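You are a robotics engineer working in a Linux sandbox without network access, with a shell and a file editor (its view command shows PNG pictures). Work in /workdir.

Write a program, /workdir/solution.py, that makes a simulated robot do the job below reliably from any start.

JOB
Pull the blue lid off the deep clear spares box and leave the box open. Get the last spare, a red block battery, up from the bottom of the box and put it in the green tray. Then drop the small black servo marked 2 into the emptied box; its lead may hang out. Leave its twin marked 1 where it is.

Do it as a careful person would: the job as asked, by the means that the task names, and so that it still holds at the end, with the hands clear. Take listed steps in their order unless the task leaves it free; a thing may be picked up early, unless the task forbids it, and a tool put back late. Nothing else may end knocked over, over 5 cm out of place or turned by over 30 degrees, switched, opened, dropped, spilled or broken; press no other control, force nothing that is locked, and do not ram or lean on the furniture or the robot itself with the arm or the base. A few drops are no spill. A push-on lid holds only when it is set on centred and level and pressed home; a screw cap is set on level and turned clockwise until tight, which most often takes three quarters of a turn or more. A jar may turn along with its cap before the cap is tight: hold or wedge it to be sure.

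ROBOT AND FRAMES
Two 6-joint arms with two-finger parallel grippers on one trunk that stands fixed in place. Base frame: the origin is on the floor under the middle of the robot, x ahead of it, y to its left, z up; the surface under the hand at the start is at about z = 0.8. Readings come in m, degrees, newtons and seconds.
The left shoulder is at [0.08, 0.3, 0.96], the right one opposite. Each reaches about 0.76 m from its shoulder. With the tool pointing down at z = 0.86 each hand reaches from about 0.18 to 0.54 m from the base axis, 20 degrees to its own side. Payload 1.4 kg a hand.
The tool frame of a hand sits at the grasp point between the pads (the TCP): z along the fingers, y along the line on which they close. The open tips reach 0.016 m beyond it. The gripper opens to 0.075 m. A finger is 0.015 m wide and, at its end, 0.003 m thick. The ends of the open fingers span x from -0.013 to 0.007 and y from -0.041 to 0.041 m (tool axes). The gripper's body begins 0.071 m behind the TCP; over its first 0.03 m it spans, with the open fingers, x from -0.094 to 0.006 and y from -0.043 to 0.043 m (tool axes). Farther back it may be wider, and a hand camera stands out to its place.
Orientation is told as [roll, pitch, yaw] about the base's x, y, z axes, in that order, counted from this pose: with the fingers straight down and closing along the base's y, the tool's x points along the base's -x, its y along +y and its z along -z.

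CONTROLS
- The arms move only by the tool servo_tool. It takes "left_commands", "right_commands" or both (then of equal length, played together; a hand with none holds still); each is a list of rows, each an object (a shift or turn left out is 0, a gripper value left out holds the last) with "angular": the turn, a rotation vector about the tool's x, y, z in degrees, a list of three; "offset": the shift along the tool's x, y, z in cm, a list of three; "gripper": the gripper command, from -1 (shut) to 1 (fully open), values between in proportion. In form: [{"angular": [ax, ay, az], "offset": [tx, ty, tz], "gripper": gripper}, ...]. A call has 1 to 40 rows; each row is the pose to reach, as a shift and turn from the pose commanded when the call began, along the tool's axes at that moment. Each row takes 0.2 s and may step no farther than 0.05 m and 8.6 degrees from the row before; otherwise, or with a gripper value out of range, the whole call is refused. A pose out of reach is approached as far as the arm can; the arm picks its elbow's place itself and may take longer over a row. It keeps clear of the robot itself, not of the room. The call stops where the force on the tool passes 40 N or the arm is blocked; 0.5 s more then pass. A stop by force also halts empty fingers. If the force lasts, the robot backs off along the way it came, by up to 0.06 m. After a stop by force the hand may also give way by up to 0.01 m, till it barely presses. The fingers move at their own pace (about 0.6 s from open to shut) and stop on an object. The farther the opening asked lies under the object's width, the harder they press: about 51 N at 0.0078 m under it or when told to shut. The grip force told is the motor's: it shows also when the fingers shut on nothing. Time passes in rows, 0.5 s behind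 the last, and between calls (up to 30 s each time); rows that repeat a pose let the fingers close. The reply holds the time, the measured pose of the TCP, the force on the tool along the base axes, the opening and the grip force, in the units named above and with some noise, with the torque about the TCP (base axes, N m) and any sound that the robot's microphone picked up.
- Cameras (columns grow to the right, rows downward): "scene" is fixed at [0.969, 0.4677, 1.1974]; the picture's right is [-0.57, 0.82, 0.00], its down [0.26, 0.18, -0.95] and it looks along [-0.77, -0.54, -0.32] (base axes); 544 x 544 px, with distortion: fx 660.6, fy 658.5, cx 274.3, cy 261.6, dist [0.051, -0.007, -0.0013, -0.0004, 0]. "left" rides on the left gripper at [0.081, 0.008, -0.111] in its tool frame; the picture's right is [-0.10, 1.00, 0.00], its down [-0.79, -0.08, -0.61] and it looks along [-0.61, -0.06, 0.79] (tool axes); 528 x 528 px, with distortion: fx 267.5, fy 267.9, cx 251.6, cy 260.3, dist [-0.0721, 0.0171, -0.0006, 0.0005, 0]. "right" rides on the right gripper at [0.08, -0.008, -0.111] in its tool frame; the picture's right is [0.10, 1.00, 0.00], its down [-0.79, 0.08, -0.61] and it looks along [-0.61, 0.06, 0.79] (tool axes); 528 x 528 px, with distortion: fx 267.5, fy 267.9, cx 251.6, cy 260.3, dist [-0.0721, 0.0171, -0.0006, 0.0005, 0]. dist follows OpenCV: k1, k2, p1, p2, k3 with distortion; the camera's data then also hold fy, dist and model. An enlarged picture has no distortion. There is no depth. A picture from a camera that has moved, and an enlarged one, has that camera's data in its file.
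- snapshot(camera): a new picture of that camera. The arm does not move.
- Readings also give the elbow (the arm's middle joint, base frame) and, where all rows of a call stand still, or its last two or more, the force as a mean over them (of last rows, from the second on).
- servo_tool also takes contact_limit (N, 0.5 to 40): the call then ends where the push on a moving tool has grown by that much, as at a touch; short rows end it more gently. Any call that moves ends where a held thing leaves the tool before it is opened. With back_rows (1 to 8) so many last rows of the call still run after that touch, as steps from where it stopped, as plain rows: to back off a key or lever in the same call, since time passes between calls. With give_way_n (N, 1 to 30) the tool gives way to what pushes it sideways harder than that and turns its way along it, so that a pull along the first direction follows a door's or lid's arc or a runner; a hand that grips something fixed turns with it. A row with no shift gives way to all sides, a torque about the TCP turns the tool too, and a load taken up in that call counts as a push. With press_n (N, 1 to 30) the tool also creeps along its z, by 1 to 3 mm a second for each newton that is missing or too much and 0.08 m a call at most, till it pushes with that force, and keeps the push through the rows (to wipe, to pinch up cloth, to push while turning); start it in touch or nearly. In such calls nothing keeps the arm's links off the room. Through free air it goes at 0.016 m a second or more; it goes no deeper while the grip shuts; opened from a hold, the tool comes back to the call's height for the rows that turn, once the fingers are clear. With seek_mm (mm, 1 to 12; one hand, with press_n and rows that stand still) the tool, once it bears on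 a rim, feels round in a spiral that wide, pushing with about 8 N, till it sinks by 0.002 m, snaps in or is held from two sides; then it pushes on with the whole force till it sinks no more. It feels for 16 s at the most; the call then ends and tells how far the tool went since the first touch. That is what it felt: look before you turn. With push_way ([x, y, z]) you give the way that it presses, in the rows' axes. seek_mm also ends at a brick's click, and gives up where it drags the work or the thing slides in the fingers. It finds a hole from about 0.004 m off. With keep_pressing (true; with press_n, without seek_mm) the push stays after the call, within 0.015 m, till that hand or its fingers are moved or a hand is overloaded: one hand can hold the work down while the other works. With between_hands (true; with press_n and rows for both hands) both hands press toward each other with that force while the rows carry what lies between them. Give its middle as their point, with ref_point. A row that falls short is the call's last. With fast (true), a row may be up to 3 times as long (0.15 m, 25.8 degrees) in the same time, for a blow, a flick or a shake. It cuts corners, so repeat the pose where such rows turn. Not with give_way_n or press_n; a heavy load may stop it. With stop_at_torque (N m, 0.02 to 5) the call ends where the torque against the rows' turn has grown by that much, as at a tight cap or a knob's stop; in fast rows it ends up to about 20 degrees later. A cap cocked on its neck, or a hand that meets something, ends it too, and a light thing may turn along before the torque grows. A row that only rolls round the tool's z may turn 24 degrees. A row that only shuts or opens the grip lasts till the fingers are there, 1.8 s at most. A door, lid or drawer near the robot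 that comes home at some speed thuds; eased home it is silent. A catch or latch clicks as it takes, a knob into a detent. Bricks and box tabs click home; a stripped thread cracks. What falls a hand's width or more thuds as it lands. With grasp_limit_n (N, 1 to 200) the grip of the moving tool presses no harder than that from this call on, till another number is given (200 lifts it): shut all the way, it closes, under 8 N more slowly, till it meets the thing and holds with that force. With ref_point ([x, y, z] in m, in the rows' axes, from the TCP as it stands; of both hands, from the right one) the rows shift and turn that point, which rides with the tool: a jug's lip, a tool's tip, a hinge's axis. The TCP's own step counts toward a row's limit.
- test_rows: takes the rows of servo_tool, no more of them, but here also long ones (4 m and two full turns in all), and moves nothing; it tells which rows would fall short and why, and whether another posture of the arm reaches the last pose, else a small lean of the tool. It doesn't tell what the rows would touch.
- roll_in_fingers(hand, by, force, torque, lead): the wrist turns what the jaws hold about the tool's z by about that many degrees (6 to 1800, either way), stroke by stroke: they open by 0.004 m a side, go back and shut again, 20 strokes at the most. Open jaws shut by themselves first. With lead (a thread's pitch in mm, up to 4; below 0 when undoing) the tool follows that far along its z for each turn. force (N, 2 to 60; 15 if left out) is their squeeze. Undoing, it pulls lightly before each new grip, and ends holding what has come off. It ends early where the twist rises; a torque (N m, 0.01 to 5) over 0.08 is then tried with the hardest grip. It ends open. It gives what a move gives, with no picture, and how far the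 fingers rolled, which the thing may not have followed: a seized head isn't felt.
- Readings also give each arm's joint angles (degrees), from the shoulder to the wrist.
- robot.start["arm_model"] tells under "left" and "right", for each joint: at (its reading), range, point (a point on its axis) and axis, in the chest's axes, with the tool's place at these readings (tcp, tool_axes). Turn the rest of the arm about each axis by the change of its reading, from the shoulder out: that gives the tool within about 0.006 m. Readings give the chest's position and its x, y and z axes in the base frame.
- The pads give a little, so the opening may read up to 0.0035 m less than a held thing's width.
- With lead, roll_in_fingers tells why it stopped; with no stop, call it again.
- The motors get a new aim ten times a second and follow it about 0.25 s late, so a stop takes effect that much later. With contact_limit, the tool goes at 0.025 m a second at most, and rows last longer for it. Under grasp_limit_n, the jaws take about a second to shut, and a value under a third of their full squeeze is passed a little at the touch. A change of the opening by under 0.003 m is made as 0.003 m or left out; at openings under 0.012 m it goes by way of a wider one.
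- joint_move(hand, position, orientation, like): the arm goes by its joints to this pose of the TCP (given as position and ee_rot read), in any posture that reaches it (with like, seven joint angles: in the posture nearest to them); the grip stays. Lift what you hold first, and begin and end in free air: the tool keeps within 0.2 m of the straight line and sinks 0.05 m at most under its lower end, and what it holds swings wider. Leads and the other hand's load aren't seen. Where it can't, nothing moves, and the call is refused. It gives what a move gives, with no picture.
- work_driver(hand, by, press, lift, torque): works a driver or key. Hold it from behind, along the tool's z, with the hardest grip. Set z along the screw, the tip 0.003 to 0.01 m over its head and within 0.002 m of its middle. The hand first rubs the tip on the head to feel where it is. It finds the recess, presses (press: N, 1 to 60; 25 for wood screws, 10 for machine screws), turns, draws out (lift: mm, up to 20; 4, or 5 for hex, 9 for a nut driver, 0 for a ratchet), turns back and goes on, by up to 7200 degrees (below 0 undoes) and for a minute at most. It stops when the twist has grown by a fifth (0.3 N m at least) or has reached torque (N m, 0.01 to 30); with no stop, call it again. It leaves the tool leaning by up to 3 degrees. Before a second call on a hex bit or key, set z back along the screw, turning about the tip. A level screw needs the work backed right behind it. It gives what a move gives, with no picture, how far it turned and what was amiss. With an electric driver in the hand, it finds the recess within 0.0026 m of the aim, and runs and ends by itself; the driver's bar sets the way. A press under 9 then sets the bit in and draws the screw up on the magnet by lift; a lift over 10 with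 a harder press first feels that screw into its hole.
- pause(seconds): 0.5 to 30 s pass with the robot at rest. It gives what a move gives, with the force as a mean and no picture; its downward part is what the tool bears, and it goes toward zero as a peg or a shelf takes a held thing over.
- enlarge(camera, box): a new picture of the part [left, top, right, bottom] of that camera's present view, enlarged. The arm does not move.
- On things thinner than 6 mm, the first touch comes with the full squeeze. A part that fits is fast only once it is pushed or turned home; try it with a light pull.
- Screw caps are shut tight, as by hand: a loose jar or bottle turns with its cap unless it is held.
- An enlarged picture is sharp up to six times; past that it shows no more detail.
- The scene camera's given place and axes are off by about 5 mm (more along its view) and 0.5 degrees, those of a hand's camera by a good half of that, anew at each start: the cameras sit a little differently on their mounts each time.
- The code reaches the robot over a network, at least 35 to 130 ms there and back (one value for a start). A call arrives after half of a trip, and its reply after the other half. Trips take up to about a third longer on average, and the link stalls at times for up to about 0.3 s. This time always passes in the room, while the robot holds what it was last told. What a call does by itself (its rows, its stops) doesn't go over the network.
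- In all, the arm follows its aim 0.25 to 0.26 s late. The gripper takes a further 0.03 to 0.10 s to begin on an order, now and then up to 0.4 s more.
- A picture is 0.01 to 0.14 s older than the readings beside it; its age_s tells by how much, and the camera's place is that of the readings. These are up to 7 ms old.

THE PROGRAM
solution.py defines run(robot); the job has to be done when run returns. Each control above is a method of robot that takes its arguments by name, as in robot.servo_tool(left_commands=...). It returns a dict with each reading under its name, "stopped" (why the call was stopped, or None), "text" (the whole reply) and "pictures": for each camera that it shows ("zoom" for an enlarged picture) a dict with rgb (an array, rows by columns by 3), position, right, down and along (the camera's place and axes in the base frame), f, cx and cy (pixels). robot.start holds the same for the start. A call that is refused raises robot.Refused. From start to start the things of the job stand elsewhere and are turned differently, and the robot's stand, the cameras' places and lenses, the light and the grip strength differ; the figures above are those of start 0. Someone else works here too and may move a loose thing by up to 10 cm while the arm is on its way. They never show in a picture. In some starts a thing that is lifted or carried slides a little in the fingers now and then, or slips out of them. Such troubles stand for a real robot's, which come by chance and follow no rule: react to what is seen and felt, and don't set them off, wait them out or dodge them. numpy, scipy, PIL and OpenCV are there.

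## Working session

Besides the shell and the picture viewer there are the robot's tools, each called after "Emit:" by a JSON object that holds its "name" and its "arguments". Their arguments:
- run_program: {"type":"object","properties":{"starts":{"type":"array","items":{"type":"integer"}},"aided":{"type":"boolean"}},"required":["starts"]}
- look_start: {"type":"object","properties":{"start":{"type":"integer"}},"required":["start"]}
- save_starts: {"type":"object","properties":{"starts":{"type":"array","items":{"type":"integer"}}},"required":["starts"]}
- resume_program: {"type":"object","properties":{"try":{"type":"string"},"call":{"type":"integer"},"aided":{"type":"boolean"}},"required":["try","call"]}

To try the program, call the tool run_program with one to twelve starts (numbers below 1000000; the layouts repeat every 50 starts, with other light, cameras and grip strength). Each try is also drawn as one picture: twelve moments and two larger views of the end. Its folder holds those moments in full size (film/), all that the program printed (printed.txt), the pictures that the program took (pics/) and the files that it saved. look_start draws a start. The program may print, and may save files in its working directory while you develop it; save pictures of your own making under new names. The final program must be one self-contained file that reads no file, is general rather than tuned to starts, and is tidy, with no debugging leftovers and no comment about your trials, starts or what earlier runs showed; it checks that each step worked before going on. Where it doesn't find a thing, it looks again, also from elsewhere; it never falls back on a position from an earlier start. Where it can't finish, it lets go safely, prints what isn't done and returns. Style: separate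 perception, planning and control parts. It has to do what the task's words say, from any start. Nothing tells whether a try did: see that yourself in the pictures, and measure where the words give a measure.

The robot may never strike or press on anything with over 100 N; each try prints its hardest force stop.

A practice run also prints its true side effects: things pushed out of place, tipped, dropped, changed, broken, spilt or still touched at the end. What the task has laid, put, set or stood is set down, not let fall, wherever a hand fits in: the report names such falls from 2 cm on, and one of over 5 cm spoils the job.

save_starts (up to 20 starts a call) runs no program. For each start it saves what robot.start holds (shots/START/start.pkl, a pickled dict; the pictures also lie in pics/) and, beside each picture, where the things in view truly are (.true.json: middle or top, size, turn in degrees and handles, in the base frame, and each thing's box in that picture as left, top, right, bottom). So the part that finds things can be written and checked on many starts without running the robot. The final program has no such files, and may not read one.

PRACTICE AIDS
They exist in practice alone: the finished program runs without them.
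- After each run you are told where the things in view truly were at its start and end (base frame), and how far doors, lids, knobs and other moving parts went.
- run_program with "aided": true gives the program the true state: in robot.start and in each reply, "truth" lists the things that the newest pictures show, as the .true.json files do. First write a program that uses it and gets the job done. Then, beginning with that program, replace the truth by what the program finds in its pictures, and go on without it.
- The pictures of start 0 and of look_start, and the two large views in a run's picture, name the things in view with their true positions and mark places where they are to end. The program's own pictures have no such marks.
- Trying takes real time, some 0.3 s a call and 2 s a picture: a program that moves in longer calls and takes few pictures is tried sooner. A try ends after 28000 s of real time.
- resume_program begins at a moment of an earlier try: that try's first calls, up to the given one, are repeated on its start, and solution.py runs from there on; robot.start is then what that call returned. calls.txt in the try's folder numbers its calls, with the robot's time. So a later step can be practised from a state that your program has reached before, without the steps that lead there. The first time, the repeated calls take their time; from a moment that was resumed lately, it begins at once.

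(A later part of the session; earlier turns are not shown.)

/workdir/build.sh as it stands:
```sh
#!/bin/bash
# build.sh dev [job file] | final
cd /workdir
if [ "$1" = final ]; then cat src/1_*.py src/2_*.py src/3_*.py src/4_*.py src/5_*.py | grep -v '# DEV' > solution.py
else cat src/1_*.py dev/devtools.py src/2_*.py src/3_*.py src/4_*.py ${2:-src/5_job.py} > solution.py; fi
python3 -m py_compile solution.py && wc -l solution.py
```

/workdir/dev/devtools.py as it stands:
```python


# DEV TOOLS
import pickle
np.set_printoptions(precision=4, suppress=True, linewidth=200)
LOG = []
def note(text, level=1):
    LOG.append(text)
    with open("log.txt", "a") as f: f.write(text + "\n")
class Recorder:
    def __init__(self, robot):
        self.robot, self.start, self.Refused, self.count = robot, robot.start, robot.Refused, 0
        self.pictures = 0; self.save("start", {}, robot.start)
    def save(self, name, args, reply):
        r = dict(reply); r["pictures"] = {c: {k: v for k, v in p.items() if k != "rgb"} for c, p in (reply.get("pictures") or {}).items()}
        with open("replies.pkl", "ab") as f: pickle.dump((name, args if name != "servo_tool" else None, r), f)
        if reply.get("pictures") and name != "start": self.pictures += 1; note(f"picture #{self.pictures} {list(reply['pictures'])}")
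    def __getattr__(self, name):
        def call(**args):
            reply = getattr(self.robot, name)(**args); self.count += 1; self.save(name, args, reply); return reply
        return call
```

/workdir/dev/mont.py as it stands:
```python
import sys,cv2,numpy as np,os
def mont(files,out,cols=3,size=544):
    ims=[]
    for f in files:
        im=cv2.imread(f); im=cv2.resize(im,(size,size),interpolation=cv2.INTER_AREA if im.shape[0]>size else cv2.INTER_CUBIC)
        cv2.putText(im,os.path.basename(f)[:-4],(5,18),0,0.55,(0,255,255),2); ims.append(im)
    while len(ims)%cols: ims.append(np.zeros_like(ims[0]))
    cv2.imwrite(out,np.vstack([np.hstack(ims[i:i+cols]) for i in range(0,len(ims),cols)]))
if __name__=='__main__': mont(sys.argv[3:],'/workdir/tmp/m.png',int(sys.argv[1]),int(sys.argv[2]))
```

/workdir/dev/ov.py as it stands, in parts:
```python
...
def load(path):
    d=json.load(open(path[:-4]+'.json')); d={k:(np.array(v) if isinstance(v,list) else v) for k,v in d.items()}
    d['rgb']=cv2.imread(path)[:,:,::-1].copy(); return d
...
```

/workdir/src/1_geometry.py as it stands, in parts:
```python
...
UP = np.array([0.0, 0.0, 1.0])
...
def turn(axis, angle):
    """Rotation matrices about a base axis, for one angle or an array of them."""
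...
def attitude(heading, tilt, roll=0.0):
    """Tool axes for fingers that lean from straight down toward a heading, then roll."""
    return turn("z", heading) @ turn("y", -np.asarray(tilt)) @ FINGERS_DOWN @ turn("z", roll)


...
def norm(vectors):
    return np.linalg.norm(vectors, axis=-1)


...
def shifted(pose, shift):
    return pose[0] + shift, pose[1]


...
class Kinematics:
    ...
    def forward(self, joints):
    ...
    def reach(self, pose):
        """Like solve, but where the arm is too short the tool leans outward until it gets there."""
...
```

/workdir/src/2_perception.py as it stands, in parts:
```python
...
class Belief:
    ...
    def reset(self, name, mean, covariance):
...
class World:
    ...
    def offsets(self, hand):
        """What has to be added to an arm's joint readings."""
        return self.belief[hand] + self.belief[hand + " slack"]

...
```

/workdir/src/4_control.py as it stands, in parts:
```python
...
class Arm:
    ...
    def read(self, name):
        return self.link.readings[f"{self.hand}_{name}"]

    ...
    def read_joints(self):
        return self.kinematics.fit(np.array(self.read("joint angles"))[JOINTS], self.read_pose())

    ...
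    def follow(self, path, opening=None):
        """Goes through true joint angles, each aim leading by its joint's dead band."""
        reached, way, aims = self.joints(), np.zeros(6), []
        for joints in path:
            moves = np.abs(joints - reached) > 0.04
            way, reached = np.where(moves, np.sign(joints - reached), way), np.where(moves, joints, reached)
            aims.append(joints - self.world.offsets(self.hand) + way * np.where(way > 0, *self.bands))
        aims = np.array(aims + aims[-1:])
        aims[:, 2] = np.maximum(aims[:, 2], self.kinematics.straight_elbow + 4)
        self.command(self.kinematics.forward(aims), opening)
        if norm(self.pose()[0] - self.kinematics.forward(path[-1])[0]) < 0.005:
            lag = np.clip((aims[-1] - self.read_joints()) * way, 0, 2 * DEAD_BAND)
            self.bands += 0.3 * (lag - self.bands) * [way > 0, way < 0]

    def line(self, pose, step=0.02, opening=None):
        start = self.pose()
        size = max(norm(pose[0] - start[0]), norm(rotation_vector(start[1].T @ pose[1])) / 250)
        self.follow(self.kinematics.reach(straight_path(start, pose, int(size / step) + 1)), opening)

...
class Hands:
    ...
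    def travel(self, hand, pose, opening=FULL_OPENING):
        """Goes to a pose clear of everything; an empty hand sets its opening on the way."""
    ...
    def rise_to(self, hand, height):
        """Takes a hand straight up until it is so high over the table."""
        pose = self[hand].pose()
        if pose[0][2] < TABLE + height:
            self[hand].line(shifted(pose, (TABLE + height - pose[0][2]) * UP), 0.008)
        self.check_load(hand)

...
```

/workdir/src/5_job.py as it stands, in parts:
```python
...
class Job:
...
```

Emit:
{"name": "run_program", "arguments": {"starts": [0,2,1], "aided": true}}

```text
start 0: the program ran to its end; ended at 281 s after 157 calls; force stops 0; side effects: none; picture: runs/024_start0/film.png
truly, at the start (base frame, m): spares box middle [0.38, -0.15, 0.83], turned -90.0 degrees; block battery middle [0.38, -0.18, 0.828], turned -90.0 degrees; passed parts tray top [0.386, 0.12, 0.803], turned 52.0 degrees; number two micro servo middle [0.635, 0.048, 0.806], turned -39.0 degrees; lid middle [0.38, -0.15, 0.859], turned -90.0 degrees; brass standoff middle [0.547, 0.333, 0.802], turned -50.0 degrees; wire offcut middle [0.55, -0.361, 0.801], turned -80.0 degrees; passed parts tray middle [0.386, 0.12, 0.811], turned 52.0 degrees; small nylon gear middle [0.58, 0.27, 0.804], turned -90.0 degrees; wire offcut middle [0.585, -0.381, 0.801], turned -30.0 degrees; splitter board middle [0.565, -0.175, 0.804], turned -102.0 degrees; splitter board middle [0.64, -0.25, 0.804], turned -82.0 degrees; power bank middle [0.561, 0.087, 0.807], turned -84.0 degrees; big speed controller middle [0.635, 0.129, 0.805], turned -63.0 degrees; motor wire middle [0.621, 0.089, 0.803]; capacitor wire middle [0.636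, 0.106, 0.803]
truly, at the end (base frame, m): spares box middle [0.377, -0.142, 0.83], turned -89.0 degrees; block battery middle [0.38, 0.121, 0.828], turned -133.0 degrees; passed parts tray top [0.386, 0.12, 0.803], turned 52.0 degrees; number two micro servo middle [0.381, -0.127, 0.812], turned 1.0 degrees; lid middle [0.53, 0.282, 0.808], turned -60.0 degrees; servo lead middle [0.412, -0.19, 0.842]; passed parts tray middle [0.386, 0.12, 0.811], turned 52.0 degrees; soldering iron middle [0.673, -0.48, 0.84], turned -90.0 degrees; number two servo plug middle [0.479, -0.163, 0.806], turned 8.0 degrees; number two servo shaft middle [0.386, -0.111, 0.808], turned to 20.0 degrees (shut -90.0, open 90.0); splitter board middle [0.565, -0.175, 0.804], turned -102.0 degrees; iron cord middle [0.641, -0.582, 0.808]; iron stand middle [0.68, -0.48, 0.825], turned -90.0 degrees; splitter board middle [0.64, -0.25, 0.804], turned -82.0 degrees; power bank middle [0.561, 0.087, 0.807], turned -84.0 degrees; pulse knob middle [0.737, 0.295, 0.833], turned to 67.5 degrees (shut 0.0, open 270.0)
truly, parts that move: sweep button slides from 0 (shut) to 2 (open) mm: -0 at the start, -0 to -0 on the way, -0 at the end; number two servo shaft turns from -90 (shut) to 90 (open) degrees: 20 at the start, 20 to 20 on the way, 20 at the end; big controller brake switch slides from 0 (shut) to 2 (open) mm: 0 at the start, 0 to 0 on the way, 0 at the end; centre button slides from 0 (shut) to 2 (open) mm: -0 at the start, -0 to -0 on the way, -0 at the end; number one servo shaft turns from -90 (shut) to 90 (open) degrees: -35 at the start, -35 to -35 on the way, -35 at the end; pulse knob turns from 0 (shut) to 270 (open) degrees: 67.5 at the start, 67.5 to 67.5 on the way, 67.5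 at the end
The job is done.

start 2: the program ran to its end; ended at 333 s after 228 calls; force stops 0; side effects: none; picture: runs/024_start2/film.png
truly, at the start (base frame, m): spares box middle [0.48, -0.15, 0.83], turned -90.0 degrees; block battery middle [0.48, -0.18, 0.828], turned -90.0 degrees; passed parts tray top [0.405, 0.061, 0.803], turned -113.0 degrees; number two micro servo middle [0.735, 0.048, 0.806], turned -39.0 degrees; lid middle [0.48, -0.15, 0.859], turned -90.0 degrees; passed parts tray middle [0.405, 0.061, 0.811], turned -113.0 degrees; brass standoff middle [0.647, 0.333, 0.802], turned -50.0 degrees; wire offcut middle [0.65, -0.361, 0.801], turned -80.0 degrees; small nylon gear middle [0.68, 0.27, 0.804], turned -90.0 degrees; splitter board middle [0.665, -0.175, 0.804], turned -102.0 degrees; wire offcut middle [0.685, -0.381, 0.801], turned -30.0 degrees; power bank middle [0.661, 0.087, 0.807], turned -84.0 degrees; splitter board middle [0.74, -0.25, 0.804], turned -82.0 degrees; cable tie middle [0.666, -0.035, 0.802], turned 91.0 degrees; battery pack middle [0.685, 0.55, 0.829], turned -80.0 degrees; big speed controller middle [0.735, 0.129, 0.805], turned -63.0 degrees
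truly, at the end (base frame, m): spares box middle [0.477, -0.146, 0.83], turned -89.0 degrees; block battery middle [0.406, 0.064, 0.828], turned -70.0 degrees; passed parts tray top [0.405, 0.061, 0.803], turned -113.0 degrees; number two micro servo middle [0.729, 0.056, 0.807], turned -32.0 degrees; lid middle [0.545, 0.236, 0.808], turned -60.0 degrees; brass standoff middle [0.647, 0.333, 0.802], turned -50.0 degrees; wire offcut middle [0.65, -0.361, 0.801], turned -80.0 degrees; passed parts tray middle [0.405, 0.061, 0.811], turned -113.0 degrees; wire offcut middle [0.685, -0.381, 0.801], turned -30.0 degrees; small nylon gear middle [0.68, 0.27, 0.804], turned -90.0 degrees; soldering iron middle [0.773, -0.48, 0.84], turned -90.0 degrees
truly, parts that move: number two servo shaft turns from -90 (shut) to 90 (open) degrees: 20 at the start, 20 to 20 on the way, 20 at the end; big controller brake switch slides from 0 (shut) to 2 (open) mm: 0 at the start, 0 to 0 on the way, -0 at the end; number one servo shaft turns from -90 (shut) to 90 (open) degrees: -35 at the start, -35 to -35 on the way, -35 at the end
Setback: the fingers have missed the servo.
Setback: the servo is no longer where it was.
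Setback: the servo is no longer where it was.
Setback: the servo is no longer where it was.
Setback: the servo is no longer where it was.
Setback: the servo is no longer where it was.
Not done: putting servo 2 in the box.

start 1: the program ran to its end; ended at 237 s after 136 calls; force stops 0; side effects: none; picture: runs/024_start1/film.png
truly, at the start (base frame, m): spares box middle [0.43, -0.2, 0.83], turned -90.0 degrees; block battery middle [0.43, -0.23, 0.828], turned -90.0 degrees; passed parts tray top [0.445, 0.119, 0.803], turned 142.0 degrees; number two micro servo middle [0.685, -0.002, 0.806], turned -39.0 degrees; lid middle [0.43, -0.2, 0.859], turned -90.0 degrees; passed parts tray middle [0.445, 0.119, 0.811], turned 142.0 degrees; brass standoff middle [0.597, 0.283, 0.802], turned -50.0 degrees; servo holder middle [0.635, 0.36, 0.808], turned -90.0 degrees; small nylon gear middle [0.63, 0.22, 0.804], turned -90.0 degrees; battery pack middle [0.635, 0.5, 0.829], turned -80.0 degrees; splitter board middle [0.615, -0.225, 0.804], turned -102.0 degrees; battery pack middle [0.608, 0.558, 0.807], turned -104.0 degrees; power bank middle [0.611, 0.037, 0.807], turned -84.0 degrees; big speed controller middle [0.685, 0.079, 0.805], turned -63.0 degrees; sweep button middle [0.766, 0.315, 0.83], slid to -0.0 (shut 0.0, open 0.002); cable tie middle [0.616, -0.085, 0.802], turned 91.0 degrees
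truly, at the end (base frame, m): spares box middle [0.428, -0.201, 0.83], turned -89.0 degrees; block battery middle [0.455, 0.125, 0.828], turned -68.0 degrees; passed parts tray top [0.445, 0.119, 0.803], turned 142.0 degrees; number two micro servo middle [0.429, -0.204, 0.817], turned -51.0 degrees; servo lead middle [0.429, -0.233, 0.863]; number two servo plug middle [0.495, -0.244, 0.81], turned -23.0 degrees; number two servo shaft middle [0.443, -0.201, 0.807], turned to 20.0 degrees (shut -90.0, open 90.0); wire offcut middle [0.6, -0.411, 0.801], turned -80.0 degrees; splitter board middle [0.615, -0.225, 0.804], turned -102.0 degrees; passed parts tray middle [0.445, 0.119, 0.811], turned 142.0 degrees; lid middle [0.607, 0.238, 0.808], turned -60.0 degrees; soldering iron middle [0.723, -0.53, 0.84], turned -90.0 degrees; splitter board middle [0.69, -0.3, 0.804], turned -82.0 degrees; iron stand middle [0.73, -0.53, 0.825], turned -90.0 degrees; iron cord middle [0.691, -0.632, 0.808]; cable tie middle [0.616, -0.085, 0.802], turned 91.0 degrees
truly, parts that move: sweep button slides from 0 (shut) to 2 (open) mm: -0 at the start, -0 to -0 on the way, -0 at the end; centre button slides from 0 (shut) to 2 (open) mm: -0 at the start, -0 to -0 on the way, -0 at the end; number two servo shaft turns from -90 (shut) to 90 (open) degrees: 20 at the start, 20 to 20 on the way, 20 at the end; big controller brake switch slides from 0 (shut) to 2 (open) mm: 0 at the start, 0 to 0 on the way, 0 at the end; number one servo shaft turns from -90 (shut) to 90 (open) degrees: -35 at the start, -35 to -35 on the way, -35 at the end
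The job is done.
```

```bash
cd /workdir && grep -A44 -m1 "servo grasp left" runs/024_start2/log.txt | grep -v "^label\|twin" | cut -c1-170; grep -n "SETBACK" runs/024_start2/log.txt | head -3; ls runs/024_start2/pics/*.png | tail -42 | head -14 | tr '\n' ' '; python3 dev/mont.py 4 400 $(ls runs/024_start0/pics/*.png | tail -4) $(ls runs/024_start1/pics/*.png | tail -4)
```

```text
servo grasp left cost 2.94 tilt 58.0 skew 3 slope 12 q [ 19.  78.  33.  11.  83. -19.]
servo grasp right cost inf tilt 0.0 skew 16 slope 0 q [  25.   83. -118. -145.   90.   48.]
224.4 l [0.7129 0.0711 0.8594] F=[-10.8, 3.0, 0.5] op=0.0379 gf=0.0 q=[ 19.  66.  48.   9.  81. -21.]  
picture #47 ['left']
picture #48 ['zoom']
fit servo left n=56 misfit=0.07 surprise=0.1 share=1.00 h=0.012 [  0.7414   0.0566   0.8    321.5555   0.0091  -0.0003]
225.8 l [0.7308 0.0613 0.8393] F=[-8.7, 3.5, 1.0] op=0.0379 gf=0.0 q=[ 20.  76.  32.  13.  82. -20.]  
226.8 l [0.7324 0.0631 0.8419] F=[0.2, -0.3, 1.1] op=0.0379 gf=0.1 q=[ 20.  76.  31.  13.  82. -21.]  
227.8 l [0.731  0.0616 0.8394] F=[5.4, -2.7, 1.3] op=0.0379 gf=0.0 q=[ 20.  76.  32.  13.  82. -20.]  
230.0 l [0.7316 0.0624 0.8269] F=[-3.3, 0.3, 2.2] op=0.0379 gf=0.2 q=[ 20.  77.  34.  10.  82. -21.]  
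231.9 l [0.7317 0.063  0.827 ] F=[-4.9, 1.5, 3.1] op=0.0 gf=44.5 q=[ 20.  77.  34.  10.  82. -20.]  
234.8 l [0.7317 0.0632 0.8277] F=[-0.8, -0.2, 0.1] op=0.0379 gf=0.2 q=[ 20.  77.  34.  10.  82. -21.]  
SETBACK the fingers have missed the servo
237.8 l [0.7304 0.0638 0.897 ] F=[-2.7, 0.5, -1.3] op=0.0379 gf=0.0 q=[ 20.  73.  25.  22.  82. -21.]  
240.6 l [ 0.4383 -0.1085  0.9477] F=[2.7, -2.2, -0.3] op=0.075 gf=0.1 q=[48. 43. 56. 45. 89. -1.]  
picture #49 ['left']
box score 0.65
fit box left n=87 misfit=0.41 surprise=2.0 share=1.00 h=0.061 [ 0.4827 -0.1426  0.8    91.661   0.0317 -0.0547]
lumps [[ 0.348  -0.1284  0.81  ]
 [ 0.8017 -0.1499  0.81  ]]
243.7 l [0.6875 0.0708 0.9006] F=[-2.0, 0.6, -0.1] op=0.075 gf=0.1 q=[21. 63. 37. 28. 90. -2.]  
picture #50 ['left']
picture #51 ['zoom']
picture #52 ['zoom']
fit servo left n=56 misfit=0.22 surprise=3.3 share=1.00 h=0.012 [  0.7366   0.0631   0.8    325.6079   0.0287   0.0004]
servo grasp left cost 2.53 tilt 58.0 skew 6 slope 8 q [ 19.  75.  39.   8.  86. -12.]
217:SETBACK the fingers have missed the servo
260:SETBACK the servo is no longer where it was
329:SETBACK the servo is no longer where it was
runs/024_start2/pics/195_zoom.png runs/024_start2/pics/197_left.png runs/024_start2/pics/198_zoom.png runs/024_start2/pics/201_left.png runs/024_start2/pics/202_zoom.png runs/024_start2/pics/203_zoom.png runs/024_start2/pics/206_left.png runs/024_start2/pics/208_left.png runs/024_start2/pics/209_zoom.png runs/024_start2/pics/210_zoom.png runs/024_start2/pics/212_left.png runs/024_start2/pics/213_zoom.png runs/024_start2/pics/214_zoom.png runs/024_start2/pics/217_left.png 
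```

View /workdir/tmp/m.png

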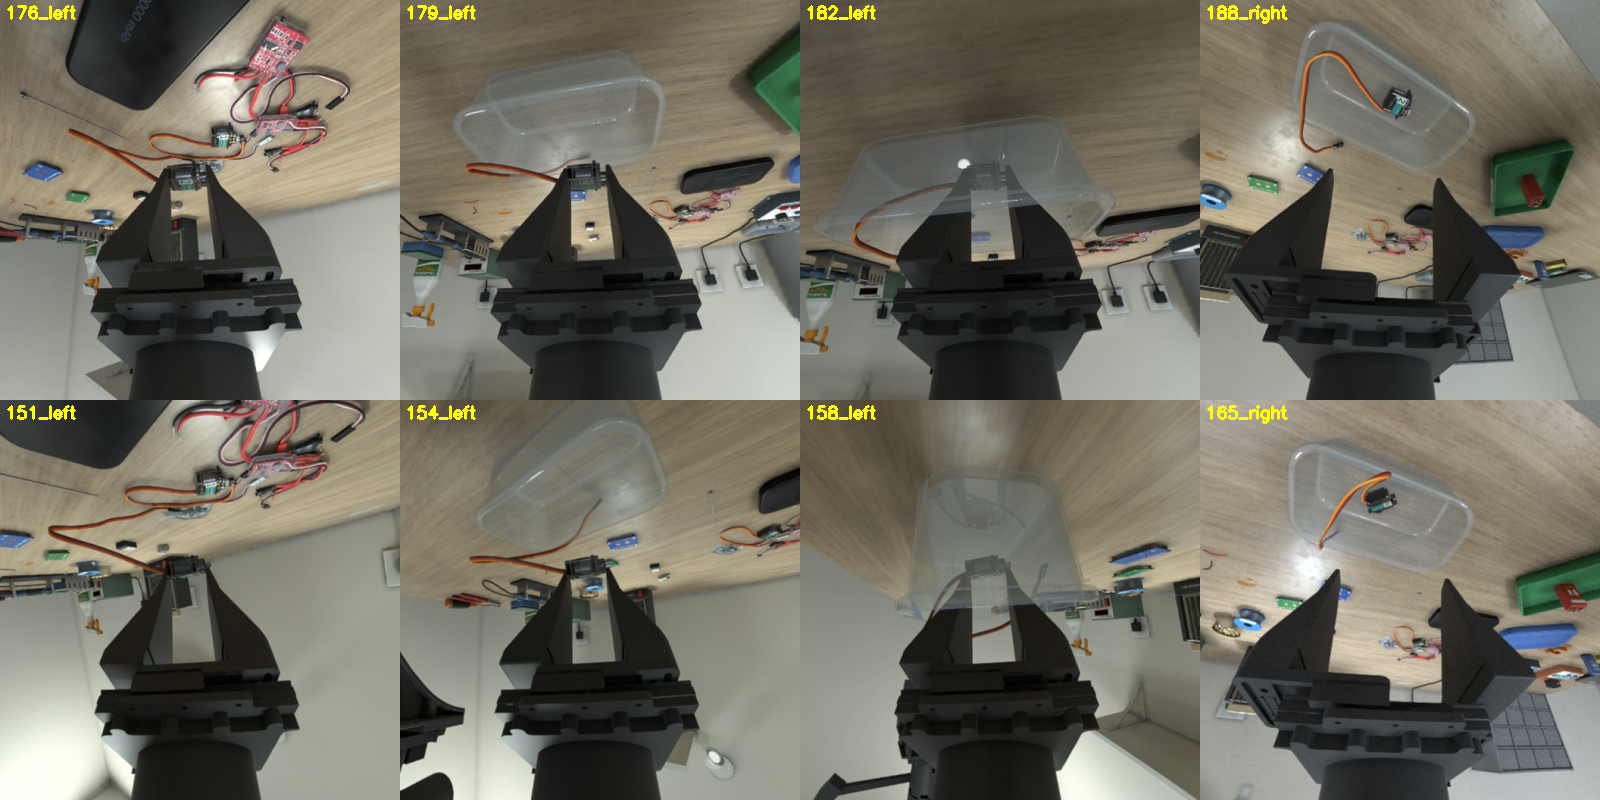

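```bash
cd /workdir && python3 - <<'EOF'
p='/workdir/src/4_control.py'; s=open(p).read()
s=s.replace('''        if norm(self.pose()[0] - self.kinematics.forward(path[-1])[0]) < 0.005:
''','''        with open("lags.pkl", "ab") as f: pickle.dump((self.hand, self.link.readings["time"], aims, way, self.read_joints(), self.bands.copy(), self.world.offsets(self.hand)), f)  # DEV
        if norm(self.pose()[0] - self.kinematics.forward(path[-1])[0]) < 0.005:
''')
open(p,'w').write(s)
EOF
cat > dev/j3.py <<'EOF'

def run(robot):
    job=Job(robot); H=job.hands; L=H['left']; rng=np.random.default_rng(1)
    job.world.belief.reset('left',[0,2.5,-3.5,3,0,0],np.eye(6)*.3)
    H.rise_to('left',.16)
    for r,tilt in((.35,10),(.48,30),(.6,42),(.68,54),(.715,58)):
        pose=(L.kinematics.base+turn('z',-18)@[r,0,0]+[0,0,.885],attitude(-18,tilt))
        pose=L.kinematics.forward(L.kinematics.reach(pose))
        H.travel('left',shifted(pose,.03*UP))
        for dz,step in((0,.02),(-.016,.003),(-.019,.003),(0,.003),(.003,.003),(-.016,.008),(.01,.008),(-.016,.02),(-.018,.02),(-.016,.02)):
            L.line(shifted(pose,dz*UP),step)
EOF
cat src/5_job.py dev/j3.py > tmp/job.py; ./build.sh dev tmp/job.py
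```

```text
1628 solution.py
```

Emit:
{"name": "run_program", "arguments": {"starts": [2], "aided": true}}

```text
start 2: the program ran to its end; ended at 85 s after 56 calls; force stops 0; side effects: none; picture: runs/025_start2/film.png
truly, at the start (base frame, m): spares box middle [0.48, -0.15, 0.83], turned -90.0 degrees; block battery middle [0.48, -0.18, 0.828], turned -90.0 degrees; passed parts tray top [0.405, 0.061, 0.803], turned -113.0 degrees; number two micro servo middle [0.735, 0.048, 0.806], turned -39.0 degrees; lid middle [0.48, -0.15, 0.859], turned -90.0 degrees; passed parts tray middle [0.405, 0.061, 0.811], turned -113.0 degrees; brass standoff middle [0.647, 0.333, 0.802], turned -50.0 degrees; wire offcut middle [0.65, -0.361, 0.801], turned -80.0 degrees; small nylon gear middle [0.68, 0.27, 0.804], turned -90.0 degrees; splitter board middle [0.665, -0.175, 0.804], turned -102.0 degrees; wire offcut middle [0.685, -0.381, 0.801], turned -30.0 degrees; power bank middle [0.661, 0.087, 0.807], turned -84.0 degrees; splitter board middle [0.74, -0.25, 0.804], turned -82.0 degrees; cable tie middle [0.666, -0.035, 0.802], turned 91.0 degrees; battery pack middle [0.685, 0.55, 0.829], turned -80.0 degrees; big speed controller middle [0.735, 0.129, 0.805], turned -63.0 degrees
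truly, at the end (base frame, m): spares box middle [0.48, -0.15, 0.83], turned -90.0 degrees; block battery middle [0.48, -0.18, 0.828], turned -90.0 degrees; passed parts tray top [0.405, 0.061, 0.803], turned -113.0 degrees; number two micro servo middle [0.735, 0.048, 0.806], turned -39.0 degrees; number two servo shaft middle [0.75, 0.057, 0.806], turned to 20.0 degrees (shut -90.0, open 90.0); motor wire middle [0.727, 0.091, 0.804]; motor wire middle [0.721, 0.089, 0.803]; capacitor wire middle [0.736, 0.106, 0.803]; capacitor wire middle [0.733, 0.106, 0.802]; switch lead middle [0.784, 0.101, 0.804]; number one micro servo middle [0.787, 0.05, 0.806], turned -40.0 degrees; big speed controller middle [0.735, 0.129, 0.805], turned -63.0 degrees; signal lead middle [0.777, 0.118, 0.803]; number one servo shaft middle [0.802, 0.059, 0.806], turned to -35.0 degrees (shut -90.0, open 90.0); battery lead middle [0.774, 0.127, 0.802]; small speed controller middle [0.807, 0.1, 0.809], turned 53.0 degrees
truly, parts that move: number two servo shaft turns from -90 (shut) to 90 (open) degrees: 20 at the start, 20 to 20 on the way, 20 at the end; number one servo shaft turns from -90 (shut) to 90 (open) degrees: -35 at the start, -35 to -35 on the way, -35 at the end
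```

```bash
cd /workdir && cat > dev/lag.py <<'EOF'
import pickle,sys,numpy as np
np.set_printoptions(precision=2,suppress=True,linewidth=200,floatmode='fixed',sign=' ')
f=open(f'/workdir/runs/{sys.argv[1]}/lags.pkl','rb'); t0,t1=(float(sys.argv[2]),float(sys.argv[3])) if len(sys.argv)>2 else (0,1e9)
while True:
    try: h,t,aims,way,q,bands,off=pickle.load(f)
    except EOFError: break
    if t0<t<t1: print(h[0],f'{t:5.1f}',len(aims),q[1:3].round(0).astype(int),''.join('-0+'[int(w)+1] for w in way),'lag',(aims[-1]-q)[:5],'used',(way*np.where(way>0,*bands))[1:4])
EOF
python3 dev/lag.py 025_start2
```

```text
l   2.9 11 [ 24  79] 0--+00 lag [ 0.12 -0.66 -0.40  0.37  0.02] used [-0.80 -0.45  0.35]
l   5.5 10 [  16  100] +-+-0+ lag [-0.06 -0.84  0.59 -0.55  0.22] used [-0.76  0.45 -0.35]
l   6.6 3 [  18  105] -++-+- lag [-0.22  0.60  0.63 -0.87  0.44] used [ 0.80  0.49 -0.41]
l   8.6 7 [  19  107] 0++-+- lag [-0.06  0.47  0.25 -0.24  0.34] used [ 0.74  0.53 -0.50]
l   9.6 2 [  19  108] -0+-0+ lag [-0.19  0.03  0.37 -0.26 -0.01] used [ 0.00  0.45 -0.42]
l  11.8 8 [  18  105] 0--+00 lag [-0.02 -1.00 -0.14  0.26  0.02] used [-0.78 -0.44  0.36]
l  13.0 3 [  18  104] 0--+0+ lag [-0.06 -0.94 -0.23  0.21  0.00] used [-0.85 -0.35  0.33]
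l  14.3 4 [  19  107] -++-0+ lag [-0.20  0.49  0.51 -0.72 -0.01] used [ 0.66  0.42 -0.37]
l  15.9 5 [  17  104] 0--+0- lag [-0.02 -0.63 -0.59  0.26  0.02] used [-0.87 -0.31  0.29]
l  17.1 3 [  19  107] 0++-0+ lag [-0.18  0.49  0.67 -0.67 -0.02] used [ 0.61  0.45 -0.47]
l  18.1 2 [  19  107] -++-0- lag [-0.27  0.30  0.76 -0.64 -0.02] used [ 0.57  0.52 -0.53]
l  19.1 2 [  19  107] --0+0- lag [-0.21 -0.67 -0.07  0.34 -0.01] used [-0.80  0.00  0.28]
l  21.5 9 [ 27  88] 0+--0- lag [ 0.03  0.54 -0.40 -0.49  0.03] used [ 0.49 -0.40 -0.57]
l  22.6 3 [ 28  93] 0++-0+ lag [-0.02  0.68  0.38 -0.40  0.00] used [ 0.51  0.59 -0.54]
l  24.6 7 [ 29  95] 0++-00 lag [-0.11  1.01 -0.13 -0.16 -0.05] used [ 0.56  0.52 -0.50]
l  25.8 3 [ 30  95] -+---0 lag [-0.12  0.81 -0.63 -0.33 -0.15] used [ 0.70 -0.40 -0.40]
l  28.0 8 [ 28  93] +--++0 lag [ 0.00 -0.74 -0.87  0.65  0.37] used [-0.76 -0.47  0.30]
l  29.2 3 [ 28  92] ---+00 lag [-0.11 -0.77 -0.65  0.55  0.07] used [-0.75 -0.59  0.41]
l  30.6 4 [ 30  95] +++-+0 lag [ 0.02  0.56  0.48 -0.69  0.37] used [ 0.73  0.37 -0.38]
l  32.1 5 [ 28  91] ---+00 lag [-0.04 -0.94 -0.25  0.19  0.03] used [-0.76 -0.61  0.45]
l  33.3 3 [ 30  94] +++-0+ lag [-0.04  0.33  0.83 -0.44  0.00] used [ 0.68  0.40 -0.47]
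l  34.3 2 [ 30  95] --+-00 lag [-0.06 -0.91  0.52 -0.28  0.10] used [-0.81  0.53 -0.46]
l  35.3 2 [ 30  95] +--++0 lag [-0.03 -1.00 -0.27  0.09 -0.03] used [-0.84 -0.50  0.37]
l  38.5 13 [ 47  60] -+-+-0 lag [-0.10  0.71 -0.55  0.37 -0.31] used [ 0.57 -0.43  0.29]
l  39.6 3 [ 47  66] 0++-00 lag [-0.05  1.03 -0.06 -0.12 -0.12] used [ 0.62  0.53 -0.41]
l  41.6 7 [ 48  68] -++--0 lag [-0.16  0.94  0.05 -0.17 -0.37] used [ 0.74  0.37 -0.32]
l  42.8 3 [ 48  68] -++--0 lag [-0.11  0.85  0.20 -0.32 -0.30] used [ 0.80  0.28 -0.28]
l  45.0 8 [ 48  66] 0--+0- lag [-0.10 -0.96 -1.00  0.84 -0.08] used [-0.89 -0.47  0.31]
l  46.4 4 [ 47  66] ---+-0 lag [-0.09 -0.79 -1.04  0.82 -0.24] used [-0.91 -0.60  0.43]
l  47.8 4 [ 48  68] 0++-+- lag [-0.03  0.68  0.45 -0.52  0.00] used [ 0.81  0.25 -0.29]
l  49.3 5 [ 47  64] 0--+-0 lag [-0.00 -1.08 -0.44  0.52 -0.37] used [-0.87 -0.69  0.51]
l  50.5 3 [ 48  68] 0++--0 lag [-0.09  0.86  0.11  0.30 -0.32] used [ 0.77  0.31 -0.36]
l  51.5 2 [ 48  68] -+++0- lag [-0.10  0.79  0.13  0.25 -0.01] used [ 0.80  0.25  0.51]
l  52.5 2 [ 48  68] 0--+0- lag [-0.15 -0.93 -0.60  0.32 -0.09] used [-0.93 -0.61  0.44]
l  55.5 12 [ 63  38] -+-+-+ lag [-0.07  0.95 -1.62  1.01 -0.04] used [ 0.80 -0.61  0.40]
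l  56.6 3 [ 63  44] 0++-+- lag [-0.09  0.44  0.77 -1.16  0.27] used [ 0.84  0.22 -0.25]
l  58.4 6 [ 63  48] -++-++ lag [-0.10  0.86 -0.37  0.21  0.07] used [ 0.72  0.38 -0.39]
l  59.4 2 [ 63  48] 0+-0-0 lag [-0.12  1.00 -0.85 -0.09 -0.34] used [ 0.76 -0.70  0.00]
l  61.4 7 [ 62  45] ---+-0 lag [-0.09 -0.67 -0.92  0.83 -0.36] used [-0.93 -0.74  0.49]
l  62.4 2 [ 62  44] 0+-+-- lag [ 0.01  0.99 -1.18  0.75 -0.20] used [ 0.83 -0.79  0.55]
l  63.8 4 [ 63  47] 0++-++ lag [-0.05  0.63  0.80 -0.78  0.19] used [ 0.88  0.27 -0.27]
l  65.3 5 [ 63  42] ---+00 lag [-0.01 -1.00 -0.32  0.30 -0.01] used [-0.86 -0.82  0.60]
l  66.5 3 [ 63  47] +++-0+ lag [ 0.00  1.13  0.19  0.19 -0.02] used [ 0.81  0.43 -0.40]
l  67.5 2 [ 63  48] 0+++00 lag [ 0.01  0.76 -0.72  0.63  0.04] used [ 0.90  0.36  0.51]
l  68.5 2 [ 63  47] 0--+00 lag [-0.02 -0.99 -0.32  0.09 -0.01] used [-0.90 -0.67  0.51]
l  71.1 9 [ 71  27] 0+-+00 lag [ 0.03  0.83 -0.74  0.58  0.01] used [ 0.90 -0.57  0.38]
l  72.3 3 [ 75  24] 0+--00 lag [-0.00  0.00  1.02 -0.50 -0.01] used [ 0.88 -0.62 -0.28]
l  74.2 7 [ 73  31] 0-+-00 lag [-0.02 -1.03  0.42 -0.40 -0.00] used [-0.93  0.36 -0.35]
l  75.2 2 [ 73  32] 0-+-00 lag [-0.03 -0.96  0.23 -0.42 -0.01] used [-0.96  0.38 -0.36]
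l  77.4 8 [ 74  25] 0+-+00 lag [-0.08  0.36  0.24 -0.15 -0.09] used [ 0.62 -0.43  0.44]
l  78.5 2 [ 74  26] --+--0 lag [-0.11 -1.10  1.62 -1.23 -0.29] used [-0.96  0.33 -0.38]
l  80.1 5 [ 74  31] -++-00 lag [-0.04  0.20  0.15 -0.19 -0.03] used [ 0.54  0.33 -0.38]
l  81.7 5 [ 74  24] 0--+00 lag [ 0.02 -1.35  1.90 -1.07  0.01] used [-0.96 -0.30  0.31]
l  82.8 3 [ 73  31] 0++-00 lag [-0.06  0.58  0.08 -0.65  0.01] used [ 0.44  0.28 -0.33]
l  83.8 2 [ 73  31] -++-00 lag [-0.06  0.63  0.43 -0.74  0.00] used [ 0.48  0.22 -0.42]
l  84.8 2 [ 73  31] 0+-+00 lag [-0.03  0.63 -0.64  0.48 -0.01] used [ 0.53 -0.30  0.31]
```

```bash
cd /workdir && sed -n 226,260p runs/024_start2/log.txt | cut -c1-150 | grep -v "^picture" | tail -22; ls runs/024_start2/pics/*zoom.png | tr '\n' ' ' | sed 's/runs.024_start2.pics.//g' | cut -c1-330
```

```text
label [0.7409 0.062  0.812 ] {1: 0.35611289739608765, 2: 0.6084338426589966}
label [0.797  0.0572 0.812 ] {1: 0.926607608795166, 2: 0.5845211744308472}
label [0.7331 0.0671 0.812 ] {1: 0.3690069019794464, 2: 0.2867906987667084}
fit servo left n=56 misfit=0.22 surprise=3.3 share=1.00 h=0.012 [  0.7366   0.0631   0.8    325.6079   0.0287   0.0004]
label [0.7413 0.0618 0.812 ] {1: 0.36516401171684265, 2: 0.6292573809623718}
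label [0.7976 0.0569 0.812 ] {1: 0.9308944344520569, 2: 0.5853264331817627}
label [0.7335 0.0668 0.812 ] {1: 0.3695017695426941, 2: 0.28554025292396545}
fit twin left n=56 misfit=0.03 surprise=0.0 share=1.00 h=0.012 [  0.7934   0.0583   0.8    321.2534   0.01     0.0035]
servo grasp left cost 2.53 tilt 58.0 skew 6 slope 8 q [ 19.  75.  39.   8.  86. -12.]
servo grasp right cost inf tilt 0.0 skew 17 slope 0 q [  26.   83. -118. -145.   90.   44.]
247.2 l [0.7095 0.0744 0.8677] F=[2.5, -0.9, -0.1] op=0.0379 gf=0.0 q=[ 20.  63.  51.   7.  86. -14.]  
label [0.7461 0.0597 0.812 ] {1: 0.3522677719593048, 2: 0.20699524879455566}
label [0.8027 0.056  0.812 ] {1: 0.9150362610816956, 2: 0.6189636588096619}
label [0.7461 0.0597 0.812 ] {1: 0.3522677719593048, 2: 0.20699524879455566}
label [0.8027 0.056  0.812 ] {1: 0.9150362610816956, 2: 0.6189636588096619}
fit twin left n=56 misfit=0.07 surprise=0.2 share=1.00 h=0.012 [  0.7936   0.0584   0.8    321.2874   0.0142   0.0036]
label [0.7427 0.0605 0.812 ] {1: 0.36763665080070496, 2: 0.26125890016555786}
label [0.798  0.0568 0.812 ] {1: 0.9332612752914429, 2: 0.591886579990387}
label [0.7427 0.0605 0.812 ] {1: 0.36763665080070496, 2: 0.26125890016555786}
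label [0.798  0.0568 0.812 ] {1: 0.9332612752914429, 2: 0.591886579990387}
fit twin left n=56 misfit=0.06 surprise=0.0 share=1.00 h=0.012 [  0.7936   0.0584   0.8    321.3305   0.0164   0.0037]
SETBACK the servo is no longer where it was
012_zoom.png 016_zoom.png 095_zoom.png 099_zoom.png 102_zoom.png 105_zoom.png 128_zoom.png 129_zoom.png 132_zoom.png 136_zoom.png 143_zoom.png 148_zoom.png 149_zoom.png 152_zoom.png 161_zoom.png 165_zoom.png 178_zoom.png 179_zoom.png 182_zoom.png 183_zoom.png 190_zoom.png 191_zoom.png 194_zoom.png 195_zoom.png 198_zoom.png 202_z
```

```bash
cd /workdir/runs/024_start2/pics && python3 -c "
import cv2,numpy as np
cv2.imwrite('/workdir/tmp/m.png',np.hstack([cv2.resize(cv2.imread(f'{n}_zoom.png'),(440,440),interpolation=cv2.INTER_AREA) for n in (161,178,182)]))"
```

```text
(no output)
```

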